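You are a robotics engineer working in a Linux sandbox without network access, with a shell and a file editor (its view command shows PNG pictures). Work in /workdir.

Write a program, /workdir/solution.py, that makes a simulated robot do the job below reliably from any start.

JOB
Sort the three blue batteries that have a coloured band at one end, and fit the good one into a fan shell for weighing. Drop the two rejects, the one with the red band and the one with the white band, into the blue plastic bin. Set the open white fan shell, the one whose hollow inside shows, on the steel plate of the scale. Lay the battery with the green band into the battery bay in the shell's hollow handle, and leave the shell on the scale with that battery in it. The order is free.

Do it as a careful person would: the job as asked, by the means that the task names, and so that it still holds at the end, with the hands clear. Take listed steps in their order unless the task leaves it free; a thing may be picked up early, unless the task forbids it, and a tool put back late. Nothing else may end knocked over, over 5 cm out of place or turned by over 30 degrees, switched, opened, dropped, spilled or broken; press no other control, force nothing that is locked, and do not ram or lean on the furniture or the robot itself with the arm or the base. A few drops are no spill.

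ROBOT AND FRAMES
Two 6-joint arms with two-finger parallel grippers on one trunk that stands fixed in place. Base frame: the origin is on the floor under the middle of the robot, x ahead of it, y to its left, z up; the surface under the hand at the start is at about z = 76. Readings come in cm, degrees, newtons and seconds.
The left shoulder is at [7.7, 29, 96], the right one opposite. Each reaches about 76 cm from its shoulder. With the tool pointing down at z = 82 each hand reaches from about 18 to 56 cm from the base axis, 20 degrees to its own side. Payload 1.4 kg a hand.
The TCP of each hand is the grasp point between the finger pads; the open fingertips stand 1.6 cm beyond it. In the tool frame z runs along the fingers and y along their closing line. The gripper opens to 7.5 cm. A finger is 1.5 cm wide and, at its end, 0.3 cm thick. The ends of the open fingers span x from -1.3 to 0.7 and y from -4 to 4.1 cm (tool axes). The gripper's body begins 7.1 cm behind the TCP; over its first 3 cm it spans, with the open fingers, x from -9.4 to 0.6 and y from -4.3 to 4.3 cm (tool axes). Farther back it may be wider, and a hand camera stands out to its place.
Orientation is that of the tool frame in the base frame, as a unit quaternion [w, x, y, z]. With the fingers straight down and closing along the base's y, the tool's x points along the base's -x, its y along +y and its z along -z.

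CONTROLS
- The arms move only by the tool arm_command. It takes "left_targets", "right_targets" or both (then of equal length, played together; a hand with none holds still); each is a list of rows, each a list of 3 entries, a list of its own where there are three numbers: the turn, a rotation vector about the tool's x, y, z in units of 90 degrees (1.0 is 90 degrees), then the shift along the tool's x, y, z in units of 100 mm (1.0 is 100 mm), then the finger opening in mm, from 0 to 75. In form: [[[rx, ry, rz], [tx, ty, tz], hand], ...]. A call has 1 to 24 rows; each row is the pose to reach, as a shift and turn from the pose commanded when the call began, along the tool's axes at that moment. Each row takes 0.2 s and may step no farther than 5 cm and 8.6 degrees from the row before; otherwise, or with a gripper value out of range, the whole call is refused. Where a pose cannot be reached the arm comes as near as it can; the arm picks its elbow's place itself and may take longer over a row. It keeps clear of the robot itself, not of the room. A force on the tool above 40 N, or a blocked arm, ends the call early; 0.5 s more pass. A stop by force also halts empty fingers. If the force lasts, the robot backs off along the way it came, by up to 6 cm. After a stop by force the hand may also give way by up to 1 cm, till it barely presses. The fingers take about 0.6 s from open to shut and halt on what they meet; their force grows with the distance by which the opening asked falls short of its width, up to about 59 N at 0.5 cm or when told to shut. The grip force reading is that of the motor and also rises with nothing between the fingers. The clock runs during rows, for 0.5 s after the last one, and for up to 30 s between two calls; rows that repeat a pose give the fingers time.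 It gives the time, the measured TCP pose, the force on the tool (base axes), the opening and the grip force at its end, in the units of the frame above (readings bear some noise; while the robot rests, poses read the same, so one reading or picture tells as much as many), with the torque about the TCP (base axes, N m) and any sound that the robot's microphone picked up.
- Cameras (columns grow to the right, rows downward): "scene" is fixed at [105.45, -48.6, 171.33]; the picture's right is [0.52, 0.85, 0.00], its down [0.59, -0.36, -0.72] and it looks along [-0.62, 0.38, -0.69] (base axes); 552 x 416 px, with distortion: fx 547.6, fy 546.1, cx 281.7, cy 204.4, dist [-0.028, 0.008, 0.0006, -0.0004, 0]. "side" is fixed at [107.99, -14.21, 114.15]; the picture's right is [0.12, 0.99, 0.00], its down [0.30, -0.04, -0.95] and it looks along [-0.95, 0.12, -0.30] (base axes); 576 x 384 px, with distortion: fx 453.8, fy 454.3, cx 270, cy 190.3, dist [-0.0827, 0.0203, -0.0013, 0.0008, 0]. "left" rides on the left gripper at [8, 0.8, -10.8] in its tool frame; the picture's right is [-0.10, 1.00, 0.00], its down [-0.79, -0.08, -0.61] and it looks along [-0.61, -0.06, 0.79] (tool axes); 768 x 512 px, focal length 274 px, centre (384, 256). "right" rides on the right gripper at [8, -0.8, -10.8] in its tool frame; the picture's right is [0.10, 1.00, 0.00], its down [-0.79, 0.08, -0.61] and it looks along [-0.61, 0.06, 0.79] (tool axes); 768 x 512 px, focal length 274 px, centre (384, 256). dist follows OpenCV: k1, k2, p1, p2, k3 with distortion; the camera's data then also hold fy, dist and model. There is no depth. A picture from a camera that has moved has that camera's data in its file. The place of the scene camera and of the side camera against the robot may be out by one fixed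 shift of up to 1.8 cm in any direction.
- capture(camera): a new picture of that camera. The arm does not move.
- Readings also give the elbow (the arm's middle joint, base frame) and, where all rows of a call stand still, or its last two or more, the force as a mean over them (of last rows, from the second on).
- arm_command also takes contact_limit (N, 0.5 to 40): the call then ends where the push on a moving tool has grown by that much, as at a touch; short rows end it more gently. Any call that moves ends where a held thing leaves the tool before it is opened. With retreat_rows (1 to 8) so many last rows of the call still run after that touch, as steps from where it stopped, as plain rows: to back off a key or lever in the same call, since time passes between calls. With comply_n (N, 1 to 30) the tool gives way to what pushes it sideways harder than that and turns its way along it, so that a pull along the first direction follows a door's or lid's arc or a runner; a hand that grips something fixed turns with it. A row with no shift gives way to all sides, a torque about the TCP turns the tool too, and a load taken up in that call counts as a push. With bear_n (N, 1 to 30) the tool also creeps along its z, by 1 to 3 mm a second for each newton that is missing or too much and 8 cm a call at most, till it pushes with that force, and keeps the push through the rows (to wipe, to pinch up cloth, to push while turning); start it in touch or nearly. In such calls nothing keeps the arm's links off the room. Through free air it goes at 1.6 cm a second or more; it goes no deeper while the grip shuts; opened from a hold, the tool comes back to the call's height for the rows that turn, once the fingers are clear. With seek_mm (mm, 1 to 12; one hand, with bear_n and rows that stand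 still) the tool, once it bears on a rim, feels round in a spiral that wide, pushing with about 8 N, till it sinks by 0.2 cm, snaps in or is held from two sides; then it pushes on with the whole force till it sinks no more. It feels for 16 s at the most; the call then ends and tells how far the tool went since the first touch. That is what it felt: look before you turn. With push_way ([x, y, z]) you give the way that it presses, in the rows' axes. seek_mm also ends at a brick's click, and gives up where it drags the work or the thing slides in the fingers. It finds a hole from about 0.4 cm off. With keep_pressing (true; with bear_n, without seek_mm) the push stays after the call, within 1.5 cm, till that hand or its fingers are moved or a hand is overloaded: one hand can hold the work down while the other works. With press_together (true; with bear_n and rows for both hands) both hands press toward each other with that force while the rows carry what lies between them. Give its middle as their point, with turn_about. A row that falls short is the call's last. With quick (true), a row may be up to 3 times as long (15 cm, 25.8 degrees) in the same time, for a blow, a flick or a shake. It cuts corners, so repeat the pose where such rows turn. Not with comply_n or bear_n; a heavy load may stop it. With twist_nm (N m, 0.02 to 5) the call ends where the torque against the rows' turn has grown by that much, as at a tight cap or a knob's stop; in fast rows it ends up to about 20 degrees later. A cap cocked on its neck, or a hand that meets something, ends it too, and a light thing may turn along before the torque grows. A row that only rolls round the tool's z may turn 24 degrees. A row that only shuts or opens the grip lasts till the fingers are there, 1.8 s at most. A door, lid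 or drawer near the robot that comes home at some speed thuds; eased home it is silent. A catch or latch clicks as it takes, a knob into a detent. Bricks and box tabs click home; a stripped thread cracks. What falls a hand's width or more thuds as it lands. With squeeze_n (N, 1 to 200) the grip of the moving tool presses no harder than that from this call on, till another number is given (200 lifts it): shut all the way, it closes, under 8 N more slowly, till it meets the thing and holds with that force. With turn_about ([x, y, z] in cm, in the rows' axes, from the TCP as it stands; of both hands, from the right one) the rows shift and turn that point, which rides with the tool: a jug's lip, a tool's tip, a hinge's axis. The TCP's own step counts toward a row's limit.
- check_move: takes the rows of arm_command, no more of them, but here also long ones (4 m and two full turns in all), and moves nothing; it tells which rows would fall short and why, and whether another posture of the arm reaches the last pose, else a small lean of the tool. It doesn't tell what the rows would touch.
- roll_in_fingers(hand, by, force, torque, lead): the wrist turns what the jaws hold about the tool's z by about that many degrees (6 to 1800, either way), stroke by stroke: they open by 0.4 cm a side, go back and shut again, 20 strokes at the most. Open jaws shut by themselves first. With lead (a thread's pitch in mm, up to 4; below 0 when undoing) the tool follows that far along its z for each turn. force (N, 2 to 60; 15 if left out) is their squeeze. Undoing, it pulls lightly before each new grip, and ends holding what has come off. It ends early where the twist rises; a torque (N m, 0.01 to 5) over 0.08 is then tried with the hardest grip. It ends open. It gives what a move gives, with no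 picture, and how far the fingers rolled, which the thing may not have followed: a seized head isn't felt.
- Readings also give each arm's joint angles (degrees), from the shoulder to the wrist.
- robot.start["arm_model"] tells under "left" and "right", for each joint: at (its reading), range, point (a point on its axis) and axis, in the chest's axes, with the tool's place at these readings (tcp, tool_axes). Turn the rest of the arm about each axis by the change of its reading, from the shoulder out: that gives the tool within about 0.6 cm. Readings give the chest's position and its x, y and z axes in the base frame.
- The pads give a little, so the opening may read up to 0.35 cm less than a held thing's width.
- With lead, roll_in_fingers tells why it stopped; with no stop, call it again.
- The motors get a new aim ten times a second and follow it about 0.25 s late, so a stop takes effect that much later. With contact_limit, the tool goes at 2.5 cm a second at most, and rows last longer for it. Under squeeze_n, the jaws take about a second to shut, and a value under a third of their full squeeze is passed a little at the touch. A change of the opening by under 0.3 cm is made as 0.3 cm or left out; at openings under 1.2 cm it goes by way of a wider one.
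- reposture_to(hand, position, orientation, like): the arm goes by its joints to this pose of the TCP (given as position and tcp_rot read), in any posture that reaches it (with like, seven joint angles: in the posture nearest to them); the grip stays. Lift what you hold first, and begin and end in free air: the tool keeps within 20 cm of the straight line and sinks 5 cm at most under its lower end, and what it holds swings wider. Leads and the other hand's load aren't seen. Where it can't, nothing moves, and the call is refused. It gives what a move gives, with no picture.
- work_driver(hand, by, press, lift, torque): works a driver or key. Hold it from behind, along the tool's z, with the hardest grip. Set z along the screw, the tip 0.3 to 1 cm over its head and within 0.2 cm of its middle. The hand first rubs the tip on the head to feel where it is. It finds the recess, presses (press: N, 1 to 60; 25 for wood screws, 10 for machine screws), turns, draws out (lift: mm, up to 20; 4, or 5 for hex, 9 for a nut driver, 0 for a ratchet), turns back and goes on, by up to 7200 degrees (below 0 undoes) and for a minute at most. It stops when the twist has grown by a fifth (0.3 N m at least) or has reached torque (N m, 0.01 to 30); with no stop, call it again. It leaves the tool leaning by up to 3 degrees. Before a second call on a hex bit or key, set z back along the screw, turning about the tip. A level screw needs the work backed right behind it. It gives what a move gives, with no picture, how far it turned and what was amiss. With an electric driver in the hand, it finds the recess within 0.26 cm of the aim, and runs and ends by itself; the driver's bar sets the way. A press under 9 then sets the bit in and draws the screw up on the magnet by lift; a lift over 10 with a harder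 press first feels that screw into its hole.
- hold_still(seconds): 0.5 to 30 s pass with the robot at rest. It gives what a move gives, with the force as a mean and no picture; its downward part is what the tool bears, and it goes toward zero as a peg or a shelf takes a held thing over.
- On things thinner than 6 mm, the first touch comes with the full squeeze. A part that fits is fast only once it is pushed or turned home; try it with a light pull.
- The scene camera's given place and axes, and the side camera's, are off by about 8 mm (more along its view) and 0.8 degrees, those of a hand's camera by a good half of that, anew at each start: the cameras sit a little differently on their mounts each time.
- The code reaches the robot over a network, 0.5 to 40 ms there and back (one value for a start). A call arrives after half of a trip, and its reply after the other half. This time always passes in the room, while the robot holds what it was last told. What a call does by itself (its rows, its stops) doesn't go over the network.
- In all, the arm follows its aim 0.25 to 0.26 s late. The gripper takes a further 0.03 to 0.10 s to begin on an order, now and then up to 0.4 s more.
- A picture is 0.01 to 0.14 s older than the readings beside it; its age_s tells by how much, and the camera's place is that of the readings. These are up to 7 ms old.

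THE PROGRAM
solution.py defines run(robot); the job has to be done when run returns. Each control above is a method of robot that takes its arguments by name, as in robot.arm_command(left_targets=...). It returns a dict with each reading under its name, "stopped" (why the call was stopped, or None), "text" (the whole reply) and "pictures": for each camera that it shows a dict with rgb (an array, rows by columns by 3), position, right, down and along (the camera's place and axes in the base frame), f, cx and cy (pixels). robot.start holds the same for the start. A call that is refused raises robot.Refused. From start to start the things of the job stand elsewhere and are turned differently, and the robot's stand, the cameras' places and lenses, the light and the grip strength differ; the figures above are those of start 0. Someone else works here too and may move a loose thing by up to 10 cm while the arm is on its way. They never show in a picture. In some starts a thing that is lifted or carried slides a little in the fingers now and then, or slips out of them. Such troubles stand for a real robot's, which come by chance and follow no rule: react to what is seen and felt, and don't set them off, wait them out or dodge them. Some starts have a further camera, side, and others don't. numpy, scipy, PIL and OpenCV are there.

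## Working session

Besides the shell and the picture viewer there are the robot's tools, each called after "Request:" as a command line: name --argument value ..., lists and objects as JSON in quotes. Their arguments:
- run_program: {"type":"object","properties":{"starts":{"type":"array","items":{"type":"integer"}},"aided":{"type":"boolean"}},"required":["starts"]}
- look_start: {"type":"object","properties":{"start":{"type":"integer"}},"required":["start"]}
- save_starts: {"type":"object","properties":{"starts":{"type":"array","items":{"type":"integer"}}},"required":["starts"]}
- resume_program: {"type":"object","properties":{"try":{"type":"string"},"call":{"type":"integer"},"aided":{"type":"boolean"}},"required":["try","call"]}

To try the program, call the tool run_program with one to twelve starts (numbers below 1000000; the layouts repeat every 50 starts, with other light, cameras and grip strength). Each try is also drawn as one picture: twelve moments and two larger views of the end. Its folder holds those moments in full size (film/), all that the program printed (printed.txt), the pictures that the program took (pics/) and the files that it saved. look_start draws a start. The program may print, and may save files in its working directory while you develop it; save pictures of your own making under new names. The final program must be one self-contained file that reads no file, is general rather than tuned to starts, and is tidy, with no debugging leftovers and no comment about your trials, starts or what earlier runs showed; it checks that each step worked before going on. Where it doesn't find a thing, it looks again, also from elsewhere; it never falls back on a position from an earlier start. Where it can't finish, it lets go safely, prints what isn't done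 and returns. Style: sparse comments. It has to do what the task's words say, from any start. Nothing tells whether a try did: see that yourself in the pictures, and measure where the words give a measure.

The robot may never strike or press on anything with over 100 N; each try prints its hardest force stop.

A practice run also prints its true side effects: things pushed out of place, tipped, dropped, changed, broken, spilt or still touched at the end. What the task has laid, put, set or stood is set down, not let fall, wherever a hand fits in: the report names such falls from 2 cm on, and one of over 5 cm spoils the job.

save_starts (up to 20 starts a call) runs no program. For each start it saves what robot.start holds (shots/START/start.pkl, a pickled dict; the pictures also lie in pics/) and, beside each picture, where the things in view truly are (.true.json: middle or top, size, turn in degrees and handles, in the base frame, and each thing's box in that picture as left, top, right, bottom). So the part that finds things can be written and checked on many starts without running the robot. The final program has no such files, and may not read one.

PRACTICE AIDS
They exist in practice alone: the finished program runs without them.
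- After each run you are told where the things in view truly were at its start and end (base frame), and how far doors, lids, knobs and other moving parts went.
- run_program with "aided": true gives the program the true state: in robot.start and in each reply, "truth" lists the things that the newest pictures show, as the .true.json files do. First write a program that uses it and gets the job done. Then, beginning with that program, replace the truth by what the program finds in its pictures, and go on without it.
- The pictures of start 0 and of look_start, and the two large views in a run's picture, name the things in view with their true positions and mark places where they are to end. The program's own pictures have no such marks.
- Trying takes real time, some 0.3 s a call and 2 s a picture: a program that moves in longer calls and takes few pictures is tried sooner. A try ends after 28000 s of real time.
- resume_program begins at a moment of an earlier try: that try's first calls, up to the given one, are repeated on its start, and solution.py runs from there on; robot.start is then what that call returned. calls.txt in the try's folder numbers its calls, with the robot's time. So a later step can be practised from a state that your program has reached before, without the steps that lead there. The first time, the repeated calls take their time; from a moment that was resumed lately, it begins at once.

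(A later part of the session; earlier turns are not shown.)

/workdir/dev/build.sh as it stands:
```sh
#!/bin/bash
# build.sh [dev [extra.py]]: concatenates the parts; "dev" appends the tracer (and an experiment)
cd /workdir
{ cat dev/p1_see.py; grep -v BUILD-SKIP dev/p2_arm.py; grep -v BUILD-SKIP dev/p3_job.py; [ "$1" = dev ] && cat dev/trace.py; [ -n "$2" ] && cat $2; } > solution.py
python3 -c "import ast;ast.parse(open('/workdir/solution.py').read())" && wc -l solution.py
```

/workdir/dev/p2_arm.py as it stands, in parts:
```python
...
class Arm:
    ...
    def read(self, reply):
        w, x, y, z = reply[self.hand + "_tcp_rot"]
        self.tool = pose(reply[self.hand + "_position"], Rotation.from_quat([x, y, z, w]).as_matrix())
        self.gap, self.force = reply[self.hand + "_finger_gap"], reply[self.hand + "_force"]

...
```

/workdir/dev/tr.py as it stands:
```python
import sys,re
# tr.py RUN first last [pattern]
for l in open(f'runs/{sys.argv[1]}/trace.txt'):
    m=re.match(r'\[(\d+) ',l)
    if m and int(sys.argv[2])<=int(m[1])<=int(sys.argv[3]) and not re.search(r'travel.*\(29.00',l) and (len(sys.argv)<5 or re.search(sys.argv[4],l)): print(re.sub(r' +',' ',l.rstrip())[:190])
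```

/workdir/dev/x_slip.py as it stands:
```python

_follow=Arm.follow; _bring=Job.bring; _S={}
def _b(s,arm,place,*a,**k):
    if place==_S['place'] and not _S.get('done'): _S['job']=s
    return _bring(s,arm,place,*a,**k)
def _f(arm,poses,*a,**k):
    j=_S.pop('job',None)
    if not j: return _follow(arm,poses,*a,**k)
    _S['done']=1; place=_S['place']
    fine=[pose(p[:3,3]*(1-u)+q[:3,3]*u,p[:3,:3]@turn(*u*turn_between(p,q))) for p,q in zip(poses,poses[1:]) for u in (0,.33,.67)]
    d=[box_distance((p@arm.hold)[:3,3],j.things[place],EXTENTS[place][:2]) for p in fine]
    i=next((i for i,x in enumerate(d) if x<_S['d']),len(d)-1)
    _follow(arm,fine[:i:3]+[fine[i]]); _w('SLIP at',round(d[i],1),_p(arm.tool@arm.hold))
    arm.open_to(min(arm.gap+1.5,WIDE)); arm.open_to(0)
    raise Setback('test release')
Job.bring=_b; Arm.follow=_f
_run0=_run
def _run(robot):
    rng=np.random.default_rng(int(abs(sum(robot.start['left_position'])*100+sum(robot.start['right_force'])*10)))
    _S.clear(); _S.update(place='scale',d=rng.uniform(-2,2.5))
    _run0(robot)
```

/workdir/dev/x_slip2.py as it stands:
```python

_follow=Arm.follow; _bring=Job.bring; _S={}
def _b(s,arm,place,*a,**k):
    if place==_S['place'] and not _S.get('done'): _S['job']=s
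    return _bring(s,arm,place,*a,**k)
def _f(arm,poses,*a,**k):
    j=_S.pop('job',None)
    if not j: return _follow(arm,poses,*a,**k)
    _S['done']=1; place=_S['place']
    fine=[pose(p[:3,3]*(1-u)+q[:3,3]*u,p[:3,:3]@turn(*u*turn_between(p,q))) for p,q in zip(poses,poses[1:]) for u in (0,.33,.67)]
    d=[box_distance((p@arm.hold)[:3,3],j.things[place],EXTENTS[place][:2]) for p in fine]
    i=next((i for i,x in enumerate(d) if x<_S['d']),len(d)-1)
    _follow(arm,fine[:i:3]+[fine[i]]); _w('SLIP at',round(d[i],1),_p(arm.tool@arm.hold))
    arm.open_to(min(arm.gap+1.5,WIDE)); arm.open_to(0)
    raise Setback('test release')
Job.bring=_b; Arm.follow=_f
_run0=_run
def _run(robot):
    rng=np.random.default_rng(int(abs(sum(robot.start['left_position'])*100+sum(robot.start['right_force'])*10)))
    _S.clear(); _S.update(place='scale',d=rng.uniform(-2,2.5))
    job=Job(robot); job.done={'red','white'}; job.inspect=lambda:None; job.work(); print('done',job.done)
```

Request:
run_program --starts '[83,110,118,138,103,135]' --aided true

```text
start 83: the program ran to its end; ended at 243 s after 147 calls; force stops 0; side effects: none; picture: runs/024_start83/film.png
truly, at the start (base frame, cm): red-ringed battery middle [44.7, 20.2, 76.9], turned 54.0 degrees; parts bin middle [42.0, 33.4, 79.3], turned -94.0 degrees; white-ringed battery middle [27.9, 19.7, 76.9], turned 142.0 degrees; fan shell middle [54.4, 8.0, 77.3], turned -96.0 degrees; bench scale pan top [37.8, -22.0, 77.8], turned -90.0 degrees; green-ringed battery middle [30.8, -6.2, 76.9], turned 33.0 degrees; battery bay top [55.0, 8.6, 76.2], turned -96.0 degrees; battery lead middle [40.0, 17.0, 76.2]; battery lead middle [39.7, 1.0, 76.2]; battery lead middle [17.1, 26.6, 74.8]; white-ringed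 battery plug middle [17.1, 23.4, 72.9], turned -24.0 degrees; bench scale middle [36.0, -22.0, 76.9], turned -90.0 degrees; bench scale tare button middle [27.4, -27.5, 77.9], slid to -0.0 (shut 0.0, open 0.2); fan wheel middle [54.2, 1.0, 77.2], turned to 0.0 degrees (shut 0.0, open 360.0)
truly, at the end (base frame, cm): red-ringed battery middle [40.3, 32.3, 77.3], turned 29.0 degrees; parts bin middle [42.0, 33.4, 79.3], turned -94.0 degrees; white-ringed battery middle [38.5, 34.7, 78.3], turned -55.0 degrees; fan shell middle [38.4, -22.0, 79.1], turned -79.0 degrees; bench scale pan top [37.8, -22.0, 77.8], turned -90.0 degrees; green-ringed battery middle [38.6, -20.9, 79.0], turned 103.0 degrees; battery bay top [38.8, -21.2, 78.0], turned -79.0 degrees; battery lead middle [37.3, 30.3, 80.1]; coiled-lead battery middle [36.1, -49.0, 77.3], turned 0.0 degrees; coiled-lead battery middle [34.6, -51.1, 77.3], turned 180.0 degrees; bench scale tare button middle [27.4, -27.5, 77.9], slid to -0.0 (shut 0.0, open 0.2); coiled-lead battery middle [33.7, -53.1, 77.3], turned 0.0 degrees; fan wheel middle [40.3, -28.7, 79.0], turned to -0.8 degrees (shut 0.0, open 360.0); small carton middle [33.5, -55.5, 79.8], turned -88.0 degrees; coiled-lead battery middle [35.8, -55.2, 77.3], turned 180.0 degrees; battery lead middle [47.2, 26.7, 82.7]
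truly, parts that move: bench scale tare button slides from 0 (shut) to 2 (open) mm: -0 at the start, -0 to -0 on the way, -0 at the end; fan wheel turns from 0 (shut) to 360 (open) degrees: 0 at the start, -0.8 to 0 on the way, -0.8 at the end
setback: test release

start 110: the program ran to its end; ended at 253 s after 173 calls; force stops 0; side effects: none; picture: runs/024_start110/film.png
truly, at the start (base frame, cm): red-ringed battery middle [30.2, 2.9, 76.9], turned -132.0 degrees; parts bin middle [38.9, 27.3, 79.3], turned 83.0 degrees; white-ringed battery middle [22.2, 10.5, 76.9], turned -122.0 degrees; fan shell middle [46.2, -1.5, 77.3], turned 80.0 degrees; bench scale pan top [37.8, -27.0, 77.8], turned -90.0 degrees; green-ringed battery middle [29.2, -9.8, 76.9], turned 1.0 degrees; battery bay top [45.6, -2.1, 76.2], turned 80.0 degrees; battery lead middle [39.8, -10.7, 76.3]; battery lead middle [22.5, -6.8, 76.2]; bench scale middle [36.0, -27.0, 76.9], turned -90.0 degrees; bench scale tare button middle [27.4, -32.5, 77.9], slid to -0.0 (shut 0.0, open 0.2); battery lead middle [16.7, 0.3, 71.7]; fan wheel middle [46.9, 5.5, 77.2], turned to 0.1 degrees (shut 0.0, open 360.0)
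truly, at the end (base frame, cm): red-ringed battery middle [39.7, 27.8, 77.3], turned -43.0 degrees; parts bin middle [38.9, 27.3, 79.3], turned 83.0 degrees; white-ringed battery middle [36.4, 27.1, 77.3], turned 137.0 degrees; fan shell middle [38.0, -26.8, 79.1], turned 101.0 degrees; bench scale pan top [37.8, -27.0, 77.8], turned -90.0 degrees; green-ringed battery middle [37.6, -28.0, 78.9], turned -78.0 degrees; battery bay top [37.6, -27.6, 78.0], turned 101.0 degrees; battery lead middle [31.8, 35.7, 84.2]; white-ringed battery plug middle [27.7, 35.4, 83.0], turned -87.0 degrees; bench scale tare button middle [27.4, -32.5, 77.9], slid to -0.0 (shut 0.0, open 0.2); bench scale middle [36.0, -27.0, 76.9], turned -90.0 degrees; coiled-lead battery middle [36.1, -54.0, 77.3], turned 0.0 degrees; coiled-lead battery middle [34.6, -56.1, 77.3], turned 180.0 degrees; battery lead middle [44.4, -29.8, 78.1]; coiled-lead battery middle [33.7, -58.1, 77.3], turned 0.0 degrees; fan wheel middle [36.2, -20.1, 79.0], turned to -6.4 degrees (shut 0.0, open 360.0)
truly, parts that move: bench scale tare button slides from 0 (shut) to 2 (open) mm: -0 at the start, -0 to -0 on the way, -0 at the end; fan wheel turns from 0 (shut) to 360 (open) degrees: 0.1 at the start, -6.7 to 0.2 on the way, -6.4 at the end
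setback: test release
setback: the fan shell is not where it was

start 118: the program ran to its end; ended at 208 s after 154 calls; force stops 0; side effects: none; picture: runs/024_start118/film.png
truly, at the start (base frame, cm): red-ringed battery middle [34.1, 8.4, 76.9], turned 177.0 degrees; parts bin middle [47.8, 20.7, 79.3], turned 111.0 degrees; white-ringed battery middle [37.6, 0.1, 76.9], turned -149.0 degrees; fan shell middle [54.8, -1.8, 77.3], turned -23.0 degrees; bench scale pan top [42.8, -27.0, 77.8], turned -90.0 degrees; green-ringed battery middle [43.8, -13.0, 76.9], turned -175.0 degrees; battery bay top [54.3, -1.0, 76.2], turned -23.0 degrees; battery lead middle [27.3, -7.7, 76.2]; battery lead middle [21.8, 8.4, 75.2]; battery lead middle [32.6, -15.3, 76.2]; bench scale tare button middle [32.4, -32.5, 77.9], slid to -0.0 (shut 0.0, open 0.2); bench scale middle [41.0, -27.0, 76.9], turned -90.0 degrees; fan wheel middle [61.4, -4.0, 77.2], turned to 0.0 degrees (shut 0.0, open 360.0)
truly, at the end (base frame, cm): red-ringed battery middle [47.4, 19.2, 77.3], turned -125.0 degrees; parts bin middle [47.8, 20.7, 79.3], turned 111.0 degrees; white-ringed battery middle [46.1, 21.9, 78.3], turned -6.0 degrees; fan shell middle [43.0, -27.0, 79.1], turned 95.0 degrees; bench scale pan top [42.8, -27.0, 77.8], turned -90.0 degrees; green-ringed battery middle [42.6, -27.5, 78.9], turned -82.0 degrees; battery bay top [42.5, -27.8, 78.0], turned 95.0 degrees; bench scale tare button middle [32.4, -32.5, 77.9], slid to -0.0 (shut 0.0, open 0.2); battery lead middle [45.2, -38.0, 78.5]; bench scale middle [41.0, -27.0, 76.9], turned -90.0 degrees; coiled-lead battery middle [41.1, -54.0, 77.3], turned 0.0 degrees; coiled-lead battery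 middle [39.7, -56.0, 77.3], turned 180.0 degrees; coiled-lead battery middle [38.8, -58.1, 77.3], turned 0.0 degrees; fan wheel middle [41.8, -20.2, 79.0], turned to 4.7 degrees (shut 0.0, open 360.0); small carton middle [38.5, -60.5, 79.8], turned -88.0 degrees; coiled-lead battery middle [40.8, -60.2, 77.3], turned 180.0 degrees
truly, parts that move: bench scale tare button slides from 0 (shut) to 2 (open) mm: -0 at the start, -0 to -0 on the way, -0 at the end; fan wheel turns from 0 (shut) to 360 (open) degrees: 0 at the start, 0 to 5 on the way, 4.7 at the end
setback: test release

start 138: the program ran to its end; ended at 211 s after 143 calls; force stops 0; side effects: none; picture: runs/024_start138/film.png
truly, at the start (base frame, cm): red-ringed battery middle [30.7, 12.1, 76.9], turned -65.0 degrees; parts bin middle [45.4, 23.9, 79.4], turned 133.0 degrees; white-ringed battery middle [25.5, 3.0, 76.9], turned 98.0 degrees; fan shell middle [45.3, 2.0, 77.3], turned -105.0 degrees; bench scale pan top [37.8, -27.0, 77.8], turned -90.0 degrees; green-ringed battery middle [27.9, -10.4, 76.9], turned -178.0 degrees; battery bay top [46.0, 2.5, 76.2], turned -105.0 degrees; white-ringed battery plug middle [20.6, 13.2, 76.2], turned -63.0 degrees; battery lead middle [22.6, 15.5, 76.2]; green-ringed battery plug middle [21.9, -15.5, 76.5], turned -53.0 degrees; bench scale middle [36.0, -27.0, 76.9], turned -90.0 degrees; battery lead middle [36.6, 1.2, 76.2]; fan wheel middle [44.1, -4.9, 77.2], turned to 0.0 degrees (shut 0.0, open 360.0); battery lead middle [16.7, -11.9, 75.2]; bench scale tare button middle [27.4, -32.5, 77.9], slid to -0.0 (shut 0.0, open 0.2)
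truly, at the end (base frame, cm): red-ringed battery middle [44.1, 23.8, 77.4], turned 10.0 degrees; parts bin middle [45.4, 23.9, 79.4], turned 133.0 degrees; white-ringed battery middle [44.0, 22.0, 78.6], turned 102.0 degrees; fan shell middle [37.9, -27.1, 79.1], turned 99.0 degrees; bench scale pan top [37.8, -27.0, 77.8], turned -90.0 degrees; green-ringed battery middle [37.7, -27.9, 78.9], turned -81.0 degrees; battery bay top [37.4, -27.9, 78.0], turned 99.0 degrees; battery lead middle [40.4, 31.4, 85.8]; bench scale tare button middle [27.4, -32.5, 77.9], slid to -0.0 (shut 0.0, open 0.2); battery lead middle [39.4, -38.7, 78.2]; bench scale middle [36.0, -27.0, 76.9], turned -90.0 degrees; coiled-lead battery middle [36.1, -54.0, 77.3], turned 0.0 degrees; coiled-lead battery middle [34.6, -56.1, 77.3], turned 180.0 degrees; fan wheel middle [36.3, -20.3, 79.0], turned to -1.8 degrees (shut 0.0, open 360.0); coiled-lead battery middle [33.7, -58.1, 77.3], turned 0.0 degrees; small carton middle [33.5, -60.5, 79.8], turned -88.0 degrees
truly, parts that move: fan wheel turns from 0 (shut) to 360 (open) degrees: 0 at the start, -2.2 to 0 on the way, -1.8 at the end; bench scale tare button slides from 0 (shut) to 2 (open) mm: -0 at the start, -0 to -0 on the way, -0 at the end
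setback: test release

start 103: the program ran to its end; ended at 199 s after 151 calls; force stops 0; side effects: none; picture: runs/024_start103/film.png
truly, at the start (base frame, cm): red-ringed battery middle [43.9, 13.2, 76.9], turned 28.0 degrees; parts bin middle [47.8, 25.3, 79.4], turned 104.0 degrees; white-ringed battery middle [34.5, 13.4, 76.9], turned -109.0 degrees; fan shell middle [59.3, -1.4, 77.3], turned -92.0 degrees; bench scale pan top [42.8, -22.0, 77.8], turned -90.0 degrees; green-ringed battery middle [49.5, 6.4, 76.9], turned 171.0 degrees; battery bay top [59.8, -0.8, 76.2], turned -92.0 degrees; battery lead middle [31.6, 0.9, 76.2]; battery lead middle [38.1, 6.9, 76.2]; battery lead middle [47.6, 18.5, 78.6]; bench scale tare button middle [32.4, -27.5, 77.9], slid to -0.0 (shut 0.0, open 0.2); bench scale middle [41.0, -22.0, 76.9], turned -90.0 degrees; fan wheel middle [59.6, -8.4, 77.2], turned to -0.0 degrees (shut 0.0, open 360.0)
truly, at the end (base frame, cm): red-ringed battery middle [48.1, 25.0, 77.6], turned 22.0 degrees; parts bin middle [47.8, 25.3, 79.4], turned 103.0 degrees; white-ringed battery middle [47.4, 27.6, 77.4], turned 24.0 degrees; fan shell middle [42.9, -21.7, 79.1], turned 101.0 degrees; bench scale pan top [42.8, -22.0, 77.8], turned -90.0 degrees; green-ringed battery middle [42.7, -22.6, 78.9], turned -79.0 degrees; battery bay top [42.5, -22.4, 78.0], turned 101.0 degrees; bench scale tare button middle [32.4, -27.5, 77.9], slid to -0.0 (shut 0.0, open 0.2); coiled-lead battery middle [41.1, -49.0, 77.3], turned 0.0 degrees; coiled-lead battery middle [39.6, -51.1, 77.3], turned 180.0 degrees; battery lead middle [46.0, -32.8, 79.1]; coiled-lead battery middle [38.7, -53.1, 77.3], turned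 0.0 degrees; small carton middle [38.5, -55.5, 79.8], turned -88.0 degrees; coiled-lead battery middle [40.8, -55.2, 77.3], turned 180.0 degrees; coiled-lead battery middle [39.9, -57.2, 77.3], turned 0.0 degrees; battery lead middle [53.7, 33.1, 83.1]
truly, parts that move: bench scale tare button slides from 0 (shut) to 2 (open) mm: -0 at the start, -0 to -0 on the way, -0 at the end; fan wheel turns from 0 (shut) to 360 (open) degrees: -0 at the start, -1.2 to -0 on the way, -1.1 at the end
setback: test release

start 135: the program ran to its end; ended at 230 s after 177 calls; force stops 0; side effects: none; picture: runs/024_start135/film.png
truly, at the start (base frame, cm): red-ringed battery middle [37.8, 5.1, 76.9], turned -110.0 degrees; parts bin middle [49.9, 22.6, 79.3], turned 156.0 degrees; white-ringed battery middle [28.6, 15.5, 76.9], turned -77.0 degrees; fan shell middle [54.5, -4.2, 77.3], turned 152.0 degrees; bench scale pan top [42.8, -22.0, 77.8], turned -90.0 degrees; green-ringed battery middle [33.5, 5.3, 76.9], turned -92.0 degrees; battery bay top [54.8, -5.0, 76.2], turned 152.0 degrees; battery lead middle [34.4, -6.8, 76.3]; battery lead middle [34.4, -6.1, 76.3]; battery lead middle [32.8, 3.3, 76.2]; bench scale tare button middle [32.4, -27.5, 77.9], slid to -0.0 (shut 0.0, open 0.2); bench scale middle [41.0, -22.0, 76.9], turned -90.0 degrees; fan wheel middle [48.1, -1.5, 77.2], turned to 0.0 degrees (shut 0.0, open 360.0)
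truly, at the end (base frame, cm): red-ringed battery middle [49.4, 25.1, 77.3], turned 22.0 degrees; parts bin middle [49.9, 22.6, 79.3], turned 156.0 degrees; white-ringed battery middle [51.3, 23.1, 77.3], turned 35.0 degrees; fan shell middle [42.8, -22.2, 79.1], turned 99.0 degrees; bench scale pan top [42.8, -22.0, 77.8], turned -90.0 degrees; green-ringed battery middle [42.3, -23.2, 78.9], turned -80.0 degrees; battery bay top [42.4, -23.0, 78.0], turned 99.0 degrees; bench scale tare button middle [32.4, -27.5, 77.9], slid to -0.0 (shut 0.0, open 0.2); coiled-lead battery middle [41.1, -49.0, 77.3], turned 0.0 degrees; coiled-lead battery middle [39.6, -51.1, 77.3], turned 180.0 degrees; coiled-lead battery middle [38.7, -53.1, 77.3], turned 0.0 degrees; small carton middle [38.5, -55.5, 79.8], turned -88.0 degrees; coiled-lead battery middle [40.8, -55.2, 77.3], turned 180.0 degrees; coiled-lead battery middle [39.9, -57.2, 77.3], turned 0.0 degrees; bench scale middle [41.0, -22.0, 76.9], turned -90.0 degrees; coiled-lead battery middle [38.4, -59.3, 77.3], turned 180.0 degrees
truly, parts that move: bench scale tare button slides from 0 (shut) to 2 (open) mm: -0 at the start, -0 to -0 on the way, -0 at the end; fan wheel turns from 0 (shut) to 360 (open) degrees: 0 at the start, -0.1 to 1.5 on the way, 1.5 at the end
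setback: test release
setback: the right arm stopped: stopped in row 6 (right hand): the held thing left the tool; the commanded pose is now the measured one
```

```bash
cd /workdir; for s in 83 110 118 138 103 135; do n=$(grep -m1 SLIP runs/024_start$s/trace.txt | sed 's/^\[\([0-9]*\).*/\1/'); python3 dev/tr.py 024_start$s $n $((n+40)) 'sight shell|hold shell' | cut -c1-165 | sed -n '1p' ; python3 dev/tr.py 024_start$s $n $((n+40)) 'hold shell' | head -1; done; python3 - <<'E'
s=open('/workdir/dev/x_slip.py').read()
s=s.replace("_S.update(place='scale',d=rng.uniform(-2,2.5))","_S.update(**[dict(place='shell',d=rng.uniform(-1,6)),dict(place='bin',d=rng.uniform(-1,3))][rng.integers(2)]); print(_S)")
open('/workdir/dev/x_slip2.py','w').write(s)
E
dev/build.sh dev dev/x_slip2.py
```

```text
[91 182s] sight shell (46.11 -12.79 76.40 y-69.8) sh 1.00 su 0.97 tilt [0.0, 0.0] tool-in [-4.41, -7.17, 10.69] TRUE [47.4, -11.6, 78.3] y-71.0 t30
[102 194s] hold shell [-2.1, 1.52, 3.58] x-axis [-1.0, 0.08, -0.0] z [0.01, 0.06, -1.0] gap 0.22 fit [0.32, 0.97] TRUE [47.5, -11.6, 81.8] y-71.0 t6
[87 145s] sight shell (41.85 -18.31 76.23 y3.2) sh 0.96 su 0.71 tilt [0.0, 0.0] tool-in [-1.08, 1.99, 12.84] TRUE [41.5, -16.9, 78.5] y1.0 t27
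[88 136s] sight shell (50.60 -14.80 77.52 y-60.0) sh 0.77 su 0.89 tilt [0.0, 0.0] tool-in [-1.57, -6.29, 10.72] TRUE [50.9, -14.8, 78.3] y-60.0 t29
[106 154s] hold shell [0.02, 2.69, 3.21] x-axis [0.99, 0.09, -0.14] z [-0.15, 0.06, -0.99] gap 0.28 fit [0.67, 0.72] TRUE [50.0, -15.3, 79.0] y-60.0 t8
[85 150s] sight shell (42.85 -15.79 76.13 y174.3) sh 1.00 su 0.95 tilt [5.5, 1.3] tool-in [2.71, -0.75, 13.13] TRUE [42.6, -15.4, 77.3] y176.0 t0
[96 161s] hold shell [2.13, -1.53, 2.83] x-axis [1.0, -0.07, -0.07] z [-0.07, -0.05, -1.0] gap 0.25 fit [0.54, 0.81] TRUE [42.7, -15.4, 80.9] y175.0 t3
[89 131s] sight shell (49.91 -15.99 77.69 y-75.6) sh 0.97 su 0.99 tilt [0.6, -1.5] tool-in [1.75, -1.19, 11.33] TRUE [49.8, -16.2, 79.1] y-73.0 t0
[98 141s] hold shell [0.85, -0.65, 2.02] x-axis [-1.0, -0.01, -0.01] z [0.01, 0.06, -1.0] gap 5.17 fit [0.69, 0.9] TRUE [49.8, -16.2, 82.7] y-74.0 t0
[92 136s] sight shell (48.65 -9.79 76.56 y-176.5) sh 1.00 su 0.94 tilt [3.2, 1.6] tool-in [5.39, -0.99, 12.93] TRUE [48.2, -9.8, 77.3] y-179.0 t0
[106 150s] hold shell [2.4, -1.49, 2.65] x-axis [0.98, -0.07, -0.17] z [-0.18, -0.05, -0.98] gap 0.25 fit [0.5, 0.89] TRUE [48.4, -9.7, 80.9] y179.0 t10
1379 solution.py
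```

Request:
run_program --starts '[102,104,106,108,111,113,114,120]' --aided true

```text
start 102: the program ran to its end; ended at 198 s after 143 calls; force stops 0; side effects: none; picture: runs/025_start102/film.png
truly, at the start (base frame, cm): red-ringed battery middle [44.8, -0.1, 76.9], turned -54.0 degrees; parts bin middle [43.7, 27.7, 79.3], turned -68.0 degrees; white-ringed battery middle [35.6, -2.3, 76.9], turned 146.0 degrees; fan shell middle [57.8, -6.9, 77.4], turned 73.0 degrees; bench scale pan top [42.8, -27.0, 77.8], turned -90.0 degrees; green-ringed battery middle [34.5, -12.1, 76.9], turned 120.0 degrees; battery bay top [57.0, -7.4, 76.3], turned 73.0 degrees; white-ringed battery plug middle [24.6, 0.7, 76.5], turned -12.0 degrees; battery lead middle [24.2, 3.7, 75.8]; battery lead middle [27.9, -2.7, 76.2]; bench scale middle [41.0, -27.0, 76.9], turned -90.0 degrees; bench scale tare button middle [32.4, -32.5, 77.9], slid to -0.0 (shut 0.0, open 0.2); battery lead middle [50.7, -10.3, 76.4]; fan wheel middle [59.2, -0.1, 77.2], turned to 0.0 degrees (shut 0.0, open 360.0)
truly, at the end (base frame, cm): red-ringed battery middle [41.8, 26.8, 77.3], turned -50.0 degrees; parts bin middle [43.7, 27.7, 79.3], turned -68.0 degrees; white-ringed battery middle [46.1, 29.4, 79.1], turned 81.0 degrees; fan shell middle [43.3, -27.1, 79.1], turned 88.0 degrees; bench scale pan top [42.8, -27.0, 77.8], turned -90.0 degrees; green-ringed battery middle [42.9, -28.3, 78.9], turned -88.0 degrees; battery bay top [42.8, -27.8, 78.0], turned 88.0 degrees; bench scale tare button middle [32.4, -32.5, 77.9], slid to -0.0 (shut 0.0, open 0.2); battery lead middle [45.8, 41.1, 83.4]; battery lead middle [43.5, -39.1, 78.9]; bench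 scale middle [41.0, -27.0, 76.9], turned -90.0 degrees; coiled-lead battery middle [41.1, -54.0, 77.3], turned 0.0 degrees; coiled-lead battery middle [39.6, -56.1, 77.3], turned 180.0 degrees; coiled-lead battery middle [38.7, -58.1, 77.3], turned 0.0 degrees; battery lead middle [46.0, 22.2, 81.3]; small carton middle [38.5, -60.5, 79.8], turned -88.0 degrees
truly, parts that move: bench scale tare button slides from 0 (shut) to 2 (open) mm: -0 at the start, -0 to -0 on the way, -0 at the end; fan wheel turns from 0 (shut) to 360 (open) degrees: 0 at the start, 0 to 1 on the way, 1 at the end
{'place': 'shell', 'd': 4.343052626158699}
setback: test release

start 104: the program ran to its end; ended at 212 s after 145 calls; force stops 0; side effects: none; picture: runs/025_start104/film.png
truly, at the start (base frame, cm): red-ringed battery middle [39.3, 9.8, 76.9], turned 96.0 degrees; parts bin middle [49.3, 27.8, 79.3], turned 148.0 degrees; white-ringed battery middle [32.3, 1.5, 76.9], turned -95.0 degrees; fan shell middle [58.0, -2.5, 77.3], turned -92.0 degrees; bench scale pan top [42.8, -22.0, 77.8], turned -90.0 degrees; green-ringed battery middle [47.1, 5.2, 76.9], turned -73.0 degrees; battery bay top [58.5, -1.9, 76.2], turned -92.0 degrees; battery lead middle [32.3, -11.1, 77.1]; battery lead middle [37.2, 22.0, 76.2]; bench scale tare button middle [32.4, -27.5, 77.9], slid to -0.0 (shut 0.0, open 0.2); bench scale middle [41.0, -22.0, 76.9], turned -90.0 degrees; battery lead middle [51.6, -5.3, 76.2]; fan wheel middle [58.3, -9.5, 77.2], turned to 0.0 degrees (shut 0.0, open 360.0)
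truly, at the end (base frame, cm): red-ringed battery middle [49.3, 26.1, 77.3], turned 147.0 degrees; parts bin middle [49.5, 27.9, 79.3], turned 148.0 degrees; white-ringed battery middle [50.0, 30.5, 77.3], turned 98.0 degrees; fan shell middle [43.1, -22.1, 79.1], turned -80.0 degrees; bench scale pan top [42.8, -22.0, 77.8], turned -90.0 degrees; green-ringed battery middle [43.3, -21.0, 79.1], turned 100.0 degrees; battery bay top [43.5, -21.3, 78.0], turned -80.0 degrees; battery lead middle [47.6, 38.2, 84.1]; battery lead middle [42.0, 26.9, 83.3]; bench scale tare button middle [32.4, -27.5, 77.9], slid to -0.0 (shut 0.0, open 0.2); coiled-lead battery middle [41.1, -49.0, 77.3], turned 0.0 degrees; coiled-lead battery middle [39.6, -51.1, 77.3], turned 180.0 degrees; coiled-lead battery middle [38.7, -53.1, 77.3], turned 0.0 degrees; small carton middle [38.5, -55.5, 79.8], turned -88.0 degrees; fan wheel middle [44.8, -28.8, 79.0], turned to 0.7 degrees (shut 0.0, open 360.0); coiled-lead battery middle [40.8, -55.2, 77.3], turned 180.0 degrees
truly, parts that move: bench scale tare button slides from 0 (shut) to 2 (open) mm: -0 at the start, -0 to -0 on the way, -0 at the end; fan wheel turns from 0 (shut) to 360 (open) degrees: 0 at the start, 0 to 0.8 on the way, 0.7 at the end
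{'place': 'bin', 'd': 2.9869521206382386}
setback: test release

start 106: the program ran to its end; ended at 230 s after 139 calls; force stops 0; side effects: none; picture: runs/025_start106/film.png
truly, at the start (base frame, cm): red-ringed battery middle [37.2, 4.4, 76.9], turned -15.0 degrees; parts bin middle [46.0, 29.5, 79.3], turned -141.0 degrees; white-ringed battery middle [28.8, -6.4, 76.9], turned -146.0 degrees; fan shell middle [50.3, 3.3, 77.3], turned 120.0 degrees; bench scale pan top [37.8, -22.0, 77.8], turned -90.0 degrees; green-ringed battery middle [38.3, -5.6, 76.9], turned 117.0 degrees; battery bay top [50.2, 2.5, 76.2], turned 120.0 degrees; red-ringed battery plug middle [22.9, -10.2, 76.2], turned 149.0 degrees; white-ringed battery plug middle [21.8, -15.3, 76.2], turned 55.0 degrees; battery lead middle [18.9, -14.6, 75.9]; battery lead middle [33.6, -4.8, 76.5]; battery lead middle [32.3, 4.0, 76.9]; bench scale middle [36.0, -22.0, 76.9], turned -90.0 degrees; bench scale tare button middle [27.4, -27.5, 77.9], slid to -0.0 (shut 0.0, open 0.2); fan wheel middle [46.4, 9.1, 77.2], turned to -0.0 degrees (shut 0.0, open 360.0)
truly, at the end (base frame, cm): red-ringed battery middle [48.7, 29.3, 77.3], turned -71.0 degrees; parts bin middle [46.0, 29.5, 79.3], turned -141.0 degrees; white-ringed battery middle [43.3, 29.6, 77.6], turned -12.0 degrees; fan shell middle [38.6, -23.7, 79.1], turned 103.0 degrees; bench scale pan top [37.8, -22.0, 77.8], turned -90.0 degrees; green-ringed battery middle [38.1, -24.8, 78.9], turned -75.0 degrees; battery bay top [38.2, -24.5, 78.0], turned 103.0 degrees; red-ringed battery plug middle [29.3, 29.8, 77.9], turned 109.0 degrees; bench scale tare button middle [27.4, -27.5, 77.9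], slid to -0.0 (shut 0.0, open 0.2); coiled-lead battery middle [36.1, -49.0, 77.3], turned 0.0 degrees; coiled-lead battery middle [34.6, -51.1, 77.3], turned 180.0 degrees; coiled-lead battery middle [33.7, -53.1, 77.3], turned 0.0 degrees; battery lead middle [39.8, 25.9, 80.2]; small carton middle [33.5, -55.5, 79.8], turned -88.0 degrees; coiled-lead battery middle [35.8, -55.2, 77.3], turned 180.0 degrees; coiled-lead battery middle [34.9, -57.2, 77.3], turned 0.0 degrees
truly, parts that move: bench scale tare button slides from 0 (shut) to 2 (open) mm: -0 at the start, -0 to -0 on the way, -0 at the end; fan wheel turns from 0 (shut) to 360 (open) degrees: -0 at the start, -0.7 to -0 on the way, -0.7 at the end
{'place': 'shell', 'd': 1.6713505648573044}
setback: test release

start 108: the program ran to its end; ended at 235 s after 174 calls; force stops 0; side effects: none; picture: runs/025_start108/film.png
truly, at the start (base frame, cm): red-ringed battery middle [34.9, 12.4, 76.9], turned -131.0 degrees; parts bin middle [46.4, 30.5, 79.3], turned -149.0 degrees; white-ringed battery middle [21.7, 16.8, 76.9], turned -105.0 degrees; fan shell middle [50.2, 4.4, 77.3], turned 81.0 degrees; bench scale pan top [37.8, -22.0, 77.8], turned -90.0 degrees; green-ringed battery middle [39.8, -7.2, 76.9], turned -12.0 degrees; battery bay top [49.6, 3.8, 76.2], turned 81.0 degrees; battery lead middle [27.4, 2.5, 76.2]; white-ringed battery plug middle [22.3, 5.5, 76.2], turned 95.0 degrees; battery lead middle [19.6, 4.1, 76.1]; bench scale middle [36.0, -22.0, 76.9], turned -90.0 degrees; bench scale tare button middle [27.4, -27.5, 77.9], slid to -0.0 (shut 0.0, open 0.2); fan wheel middle [50.7, 11.3, 77.2], turned to -0.0 degrees (shut 0.0, open 360.0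); battery lead middle [51.2, -8.4, 76.2]
truly, at the end (base frame, cm): red-ringed battery middle [47.9, 29.0, 79.0], turned -86.0 degrees; parts bin middle [46.4, 30.5, 79.3], turned -149.0 degrees; white-ringed battery middle [45.2, 32.6, 77.3], turned 104.0 degrees; fan shell middle [37.9, -22.2, 79.1], turned -78.0 degrees; bench scale pan top [37.8, -22.0, 77.8], turned -90.0 degrees; green-ringed battery middle [38.0, -21.1, 79.1], turned 101.0 degrees; battery bay top [38.3, -21.4, 78.0], turned -78.0 degrees; bench scale tare button middle [27.4, -27.5, 77.9], slid to -0.0 (shut 0.0, open 0.2); coiled-lead battery middle [36.1, -49.0, 77.3], turned 0.0 degrees; coiled-lead battery middle [34.6, -51.1, 77.3], turned 180.0 degrees; battery lead middle [48.3, 41.2, 83.2]; fan wheel middle [39.9, -28.9, 79.0], turned to 0.0 degrees (shut 0.0, open 360.0); coiled-lead battery middle [33.7, -53.1, 77.3], turned 0.0 degrees; small carton middle [33.5, -55.5, 79.8], turned -88.0 degrees; white-ringed battery plug middle [47.2, 41.9, 80.4], turned -117.0 degrees; coiled-lead battery middle [35.8, -55.2, 77.3], turned 180.0 degrees
truly, parts that move: bench scale tare button slides from 0 (shut) to 2 (open) mm: -0 at the start, -0 to -0 on the way, -0 at the end; fan wheel turns from 0 (shut) to 360 (open) degrees: -0 at the start, -0.1 to 0.3 on the way, 0 at the end
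{'place': 'shell', 'd': 3.3220547937997082}
setback: test release

start 111: the program ran to its end; ended at 207 s after 146 calls; force stops 0; side effects: none; picture: runs/025_start111/film.png
truly, at the start (base frame, cm): red-ringed battery middle [45.5, 12.2, 76.9], turned 83.0 degrees; parts bin middle [43.4, 31.3, 79.3], turned 60.0 degrees; white-ringed battery middle [29.2, 19.2, 76.9], turned -100.0 degrees; fan shell middle [53.5, -2.4, 77.3], turned 80.0 degrees; bench scale pan top [37.8, -22.0, 77.8], turned -90.0 degrees; green-ringed battery middle [38.7, -0.2, 76.9], turned 67.0 degrees; battery bay top [52.8, -2.9, 76.2], turned 80.0 degrees; battery lead middle [41.0, 22.2, 77.1]; battery lead middle [28.2, 6.4, 76.2]; battery lead middle [39.6, 11.1, 76.4]; bench scale middle [36.0, -22.0, 76.9], turned -90.0 degrees; bench scale tare button middle [27.4, -27.5, 77.9], slid to -0.0 (shut 0.0, open 0.2); fan wheel middle [54.2, 4.6, 77.2], turned to 0.0 degrees (shut 0.0, open 360.0)
truly, at the end (base frame, cm): red-ringed battery middle [41.0, 31.8, 77.3], turned -16.0 degrees; parts bin middle [43.4, 31.3, 79.3], turned 60.0 degrees; white-ringed battery middle [44.3, 33.8, 77.3], turned -49.0 degrees; fan shell middle [37.9, -22.0, 79.1], turned 99.0 degrees; bench scale pan top [37.8, -22.0, 77.8], turned -90.0 degrees; green-ringed battery middle [37.2, -23.0, 78.9], turned -81.0 degrees; battery bay top [37.4, -22.8, 78.0], turned 99.0 degrees; battery lead middle [38.9, 29.7, 79.9]; coiled-lead battery middle [36.1, -49.0, 77.3], turned 0.0 degrees; bench scale tare button middle [27.4, -27.5, 77.9], slid to -0.0 (shut 0.0, open 0.2); coiled-lead battery middle [34.6, -51.1, 77.3], turned 180.0 degrees; battery lead middle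 [42.1, -33.3, 78.7]; coiled-lead battery middle [33.7, -53.1, 77.3], turned 0.0 degrees; small carton middle [33.5, -55.5, 79.8], turned -88.0 degrees; coiled-lead battery middle [35.8, -55.2, 77.3], turned 180.0 degrees; coiled-lead battery middle [34.9, -57.2, 77.3], turned 0.0 degrees
truly, parts that move: bench scale tare button slides from 0 (shut) to 2 (open) mm: -0 at the start, -0 to -0 on the way, -0 at the end; fan wheel turns from 0 (shut) to 360 (open) degrees: 0 at the start, -0.1 to 0.3 on the way, 0.3 at the end
{'place': 'shell', 'd': 4.026100011115122}
setback: test release

start 113: the program ran to its end; ended at 204 s after 166 calls; force stops 0; side effects: none; picture: runs/025_start113/film.png
truly, at the start (base frame, cm): red-ringed battery middle [44.9, 5.1, 76.9], turned -84.0 degrees; parts bin middle [42.0, 25.4, 79.3], turned -92.0 degrees; white-ringed battery middle [31.3, 13.6, 76.9], turned -29.0 degrees; fan shell middle [53.5, -2.3, 77.3], turned 80.0 degrees; bench scale pan top [37.8, -22.0, 77.8], turned -90.0 degrees; green-ringed battery middle [44.8, -4.2, 76.9], turned -65.0 degrees; battery bay top [52.8, -2.9, 76.2], turned 80.0 degrees; battery lead middle [41.3, 9.4, 76.7]; bench scale middle [36.0, -22.0, 76.9], turned -90.0 degrees; bench scale tare button middle [27.4, -27.5, 77.9], slid to -0.0 (shut 0.0, open 0.2); battery lead middle [47.6, -7.1, 76.2]; battery lead middle [50.4, -17.5, 76.3]; fan wheel middle [54.2, 4.6, 77.2], turned to 0.0 degrees (shut 0.0, open 360.0); green-ringed battery plug middle [60.5, -18.1, 76.1], turned 6.0 degrees
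truly, at the end (base frame, cm): red-ringed battery middle [41.4, 25.0, 77.3], turned -38.0 degrees; parts bin middle [42.0, 25.4, 79.3], turned -92.0 degrees; white-ringed battery middle [38.9, 21.2, 77.3], turned -2.0 degrees; fan shell middle [38.8, -21.9, 79.1], turned -81.0 degrees; bench scale pan top [37.8, -22.0, 77.8], turned -90.0 degrees; green-ringed battery middle [39.1, -20.9, 79.0], turned 96.0 degrees; battery bay top [39.3, -21.1, 78.0], turned -81.0 degrees; coiled-lead battery middle [36.1, -49.0, 77.3], turned 0.0 degrees; bench scale tare button middle [27.4, -27.5, 77.9], slid to -0.0 (shut 0.0, open 0.2); coiled-lead battery middle [34.7, -51.0, 77.3], turned 180.0 degrees; fan wheel middle [40.4, -28.7, 79.0], turned to 0.4 degrees (shut 0.0, open 360.0); coiled-lead battery middle [33.8, -53.1, 77.3], turned 0.0 degrees; small carton middle [33.5, -55.5, 79.8], turned -88.0 degrees; coiled-lead battery middle [35.8, -55.2, 77.3], turned 180.0 degrees; coiled-lead battery middle [35.0, -57.2, 77.3], turned 0.0 degrees; bench scale middle [36.0, -22.0, 76.9], turned -90.0 degrees
truly, parts that move: bench scale tare button slides from 0 (shut) to 2 (open) mm: -0 at the start, -0 to -0 on the way, -0 at the end; fan wheel turns from 0 (shut) to 360 (open) degrees: 0 at the start, 0 to 0.4 on the way, 0.4 at the end
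{'place': 'shell', 'd': 1.9517822221769134}
setback: test release

start 114: the program ran to its end; ended at 196 s after 149 calls; force stops 0; side effects: none; picture: runs/025_start114/film.png
truly, at the start (base frame, cm): red-ringed battery middle [26.6, 6.8, 76.9], turned -146.0 degrees; parts bin middle [36.8, 19.2, 79.3], turned 99.0 degrees; white-ringed battery middle [31.6, -5.2, 76.9], turned 40.0 degrees; fan shell middle [52.6, 3.3, 77.3], turned -94.0 degrees; bench scale pan top [37.8, -27.0, 77.8], turned -90.0 degrees; green-ringed battery middle [39.2, -8.9, 76.9], turned 82.0 degrees; battery bay top [53.2, 3.9, 76.2], turned -94.0 degrees; red-ringed battery plug middle [20.8, -0.3, 76.8], turned 59.0 degrees; bench scale middle [36.0, -27.0, 76.9], turned -90.0 degrees; bench scale tare button middle [27.4, -32.5, 77.9], slid to -0.0 (shut 0.0, open 0.2); battery lead middle [39.5, 2.5, 76.2]; battery lead middle [16.8, -0.7, 75.3]; battery lead middle [40.6, 4.0, 76.3]; fan wheel middle [52.7, -3.7, 77.2], turned to -0.0 degrees (shut 0.0, open 360.0)
truly, at the end (base frame, cm): red-ringed battery middle [37.0, 19.3, 77.3], turned 29.0 degrees; parts bin middle [36.8, 19.2, 79.3], turned 99.0 degrees; white-ringed battery middle [35.0, 22.5, 77.3], turned -2.0 degrees; fan shell middle [38.2, -27.1, 79.1], turned 100.0 degrees; bench scale pan top [37.8, -27.0, 77.8], turned -90.0 degrees; green-ringed battery middle [38.0, -27.9, 78.9], turned -79.0 degrees; battery bay top [37.8, -27.9, 78.0], turned 100.0 degrees; bench scale tare button middle [27.4, -32.5, 77.9], slid to -0.0 (shut 0.0, open 0.2); battery lead middle [41.8, -38.8, 79.3]; battery lead middle [42.9, 26.9, 80.7]; bench scale middle [36.0, -27.0, 76.9],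 turned -90.0 degrees; coiled-lead battery middle [36.1, -54.0, 77.3], turned 0.0 degrees; coiled-lead battery middle [34.6, -56.1, 77.3], turned 180.0 degrees; coiled-lead battery middle [33.7, -58.1, 77.3], turned 0.0 degrees; fan wheel middle [36.4, -20.4, 79.0], turned to 0.1 degrees (shut 0.0, open 360.0); small carton middle [33.5, -60.5, 79.8], turned -88.0 degrees
truly, parts that move: bench scale tare button slides from 0 (shut) to 2 (open) mm: -0 at the start, -0 to -0 on the way, -0 at the end; fan wheel turns from 0 (shut) to 360 (open) degrees: -0 at the start, -0 to 0.1 on the way, 0.1 at the end
{'place': 'shell', 'd': 5.469306568335005}
setback: test release

start 120: the program ran to its end; ended at 247 s after 146 calls; force stops 0; side effects: none; picture: runs/025_start120/film.png
truly, at the start (base frame, cm): red-ringed battery middle [33.8, 19.4, 76.9], turned 72.0 degrees; parts bin middle [46.7, 30.5, 79.3], turned -179.0 degrees; white-ringed battery middle [28.5, 3.7, 76.9], turned -146.0 degrees; fan shell middle [50.1, 7.9, 77.3], turned -12.0 degrees; bench scale pan top [37.8, -22.0, 77.8], turned -90.0 degrees; green-ringed battery middle [49.2, -6.4, 76.9], turned -10.0 degrees; battery bay top [49.6, 8.6, 76.2], turned -12.0 degrees; white-ringed battery plug middle [21.5, -5.2, 76.2], turned 54.0 degrees; battery lead middle [18.6, -4.5, 75.9]; battery lead middle [37.0, 31.4, 76.2]; bench scale middle [36.0, -22.0, 76.9], turned -90.0 degrees; bench scale tare button middle [27.4, -27.5, 77.9], slid to -0.0 (shut 0.0, open 0.2); fan wheel middle [57.1, 7.0, 77.2], turned to 0.0 degrees (shut 0.0, open 360.0); battery lead middle [60.6, -7.2, 76.2]
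truly, at the end (base frame, cm): red-ringed battery middle [47.2, 30.6, 77.3], turned 97.0 degrees; parts bin middle [46.7, 30.5, 79.3], turned -179.0 degrees; white-ringed battery middle [44.7, 29.0, 78.3], turned 40.0 degrees; fan shell middle [37.6, -22.0, 79.1], turned 95.0 degrees; bench scale pan top [37.8, -22.0, 77.8], turned -90.0 degrees; green-ringed battery middle [37.4, -22.9, 79.0], turned -84.0 degrees; battery bay top [37.2, -22.7, 78.0], turned 95.0 degrees; battery lead middle [45.5, 38.2, 82.8]; battery lead middle [39.9, -34.2, 78.3]; bench scale tare button middle [27.4, -27.5, 77.9], slid to -0.0 (shut 0.0, open 0.2); coiled-lead battery middle [36.1, -49.0, 77.3], turned 0.0 degrees; coiled-lead battery middle [34.6, -51.1, 77.3], turned 180.0 degrees; coiled-lead battery middle [33.7, -53.1, 77.3], turned 0.0 degrees; small carton middle [33.5, -55.5, 79.8], turned -88.0 degrees; coiled-lead battery middle [35.8, -55.2, 77.3], turned 180.0 degrees; coiled-lead battery middle [34.9, -57.2, 77.3], turned 0.0 degrees
truly, parts that move: bench scale tare button slides from 0 (shut) to 2 (open) mm: -0 at the start, -0 to -0 on the way, -0 at the end; fan wheel turns from 0 (shut) to 360 (open) degrees: 0 at the start, -0.6 to 0 on the way, -0.4 at the end
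{'place': 'shell', 'd': 3.078015618819256}
setback: test release
```

```bash
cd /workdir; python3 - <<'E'
import pickle,glob,numpy as np
for run in sorted(glob.glob('runs/01[4-9]_*')+glob.glob('runs/02*')):
    try: log,_=pickle.load(open(run+'/log.pkl','rb'))
    except Exception: continue
    last={}; held=False
    for n,(nm,kw,o) in enumerate(log):
        for t in o.get('truth',[]):
            k=t['name']
            if k not in('parts bin','bench scale','fan shell','red-ringed battery','white-ringed battery','green-ringed battery'): continue
            c=np.array(t['centre'])
            if k in last and np.linalg.norm(c[:2]-last[k][0][:2])>3.5 and abs(c[2]-last[k][0][2])<.3:
                m=last[k][1]
                gaps=[min(q[2].get('left_finger_gap',9),q[2].get('right_finger_gap',9)) for q in log[m:n+1]]
                if k in('parts bin','bench scale') or min(gaps)>2.3:
                    d=lambda i:[np.round(np.array(log[i][2][h+'_position'])-last[k][0],0).tolist() for h in('left','right') if np.linalg.norm(np.array(log[i][2][h+'_position'])-last[k][0])<30]
                    print(run[5:],k,m,n,np.round(c-last[k][0],1)[:2],'hand',d(m),d(n))
            last[k]=(c,n)
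E
```

```text
014_start25 parts bin 40 41 [-10.3 -17.4] hand [[1.0, -3.0, 3.0]] [[-9.0, -22.0, 3.0]]Traceback (most recent call last):
  File "<stdin>", line 16, in <module>
  File "<stdin>", line 15, in <lambda>
KeyError: 'left_position'
```

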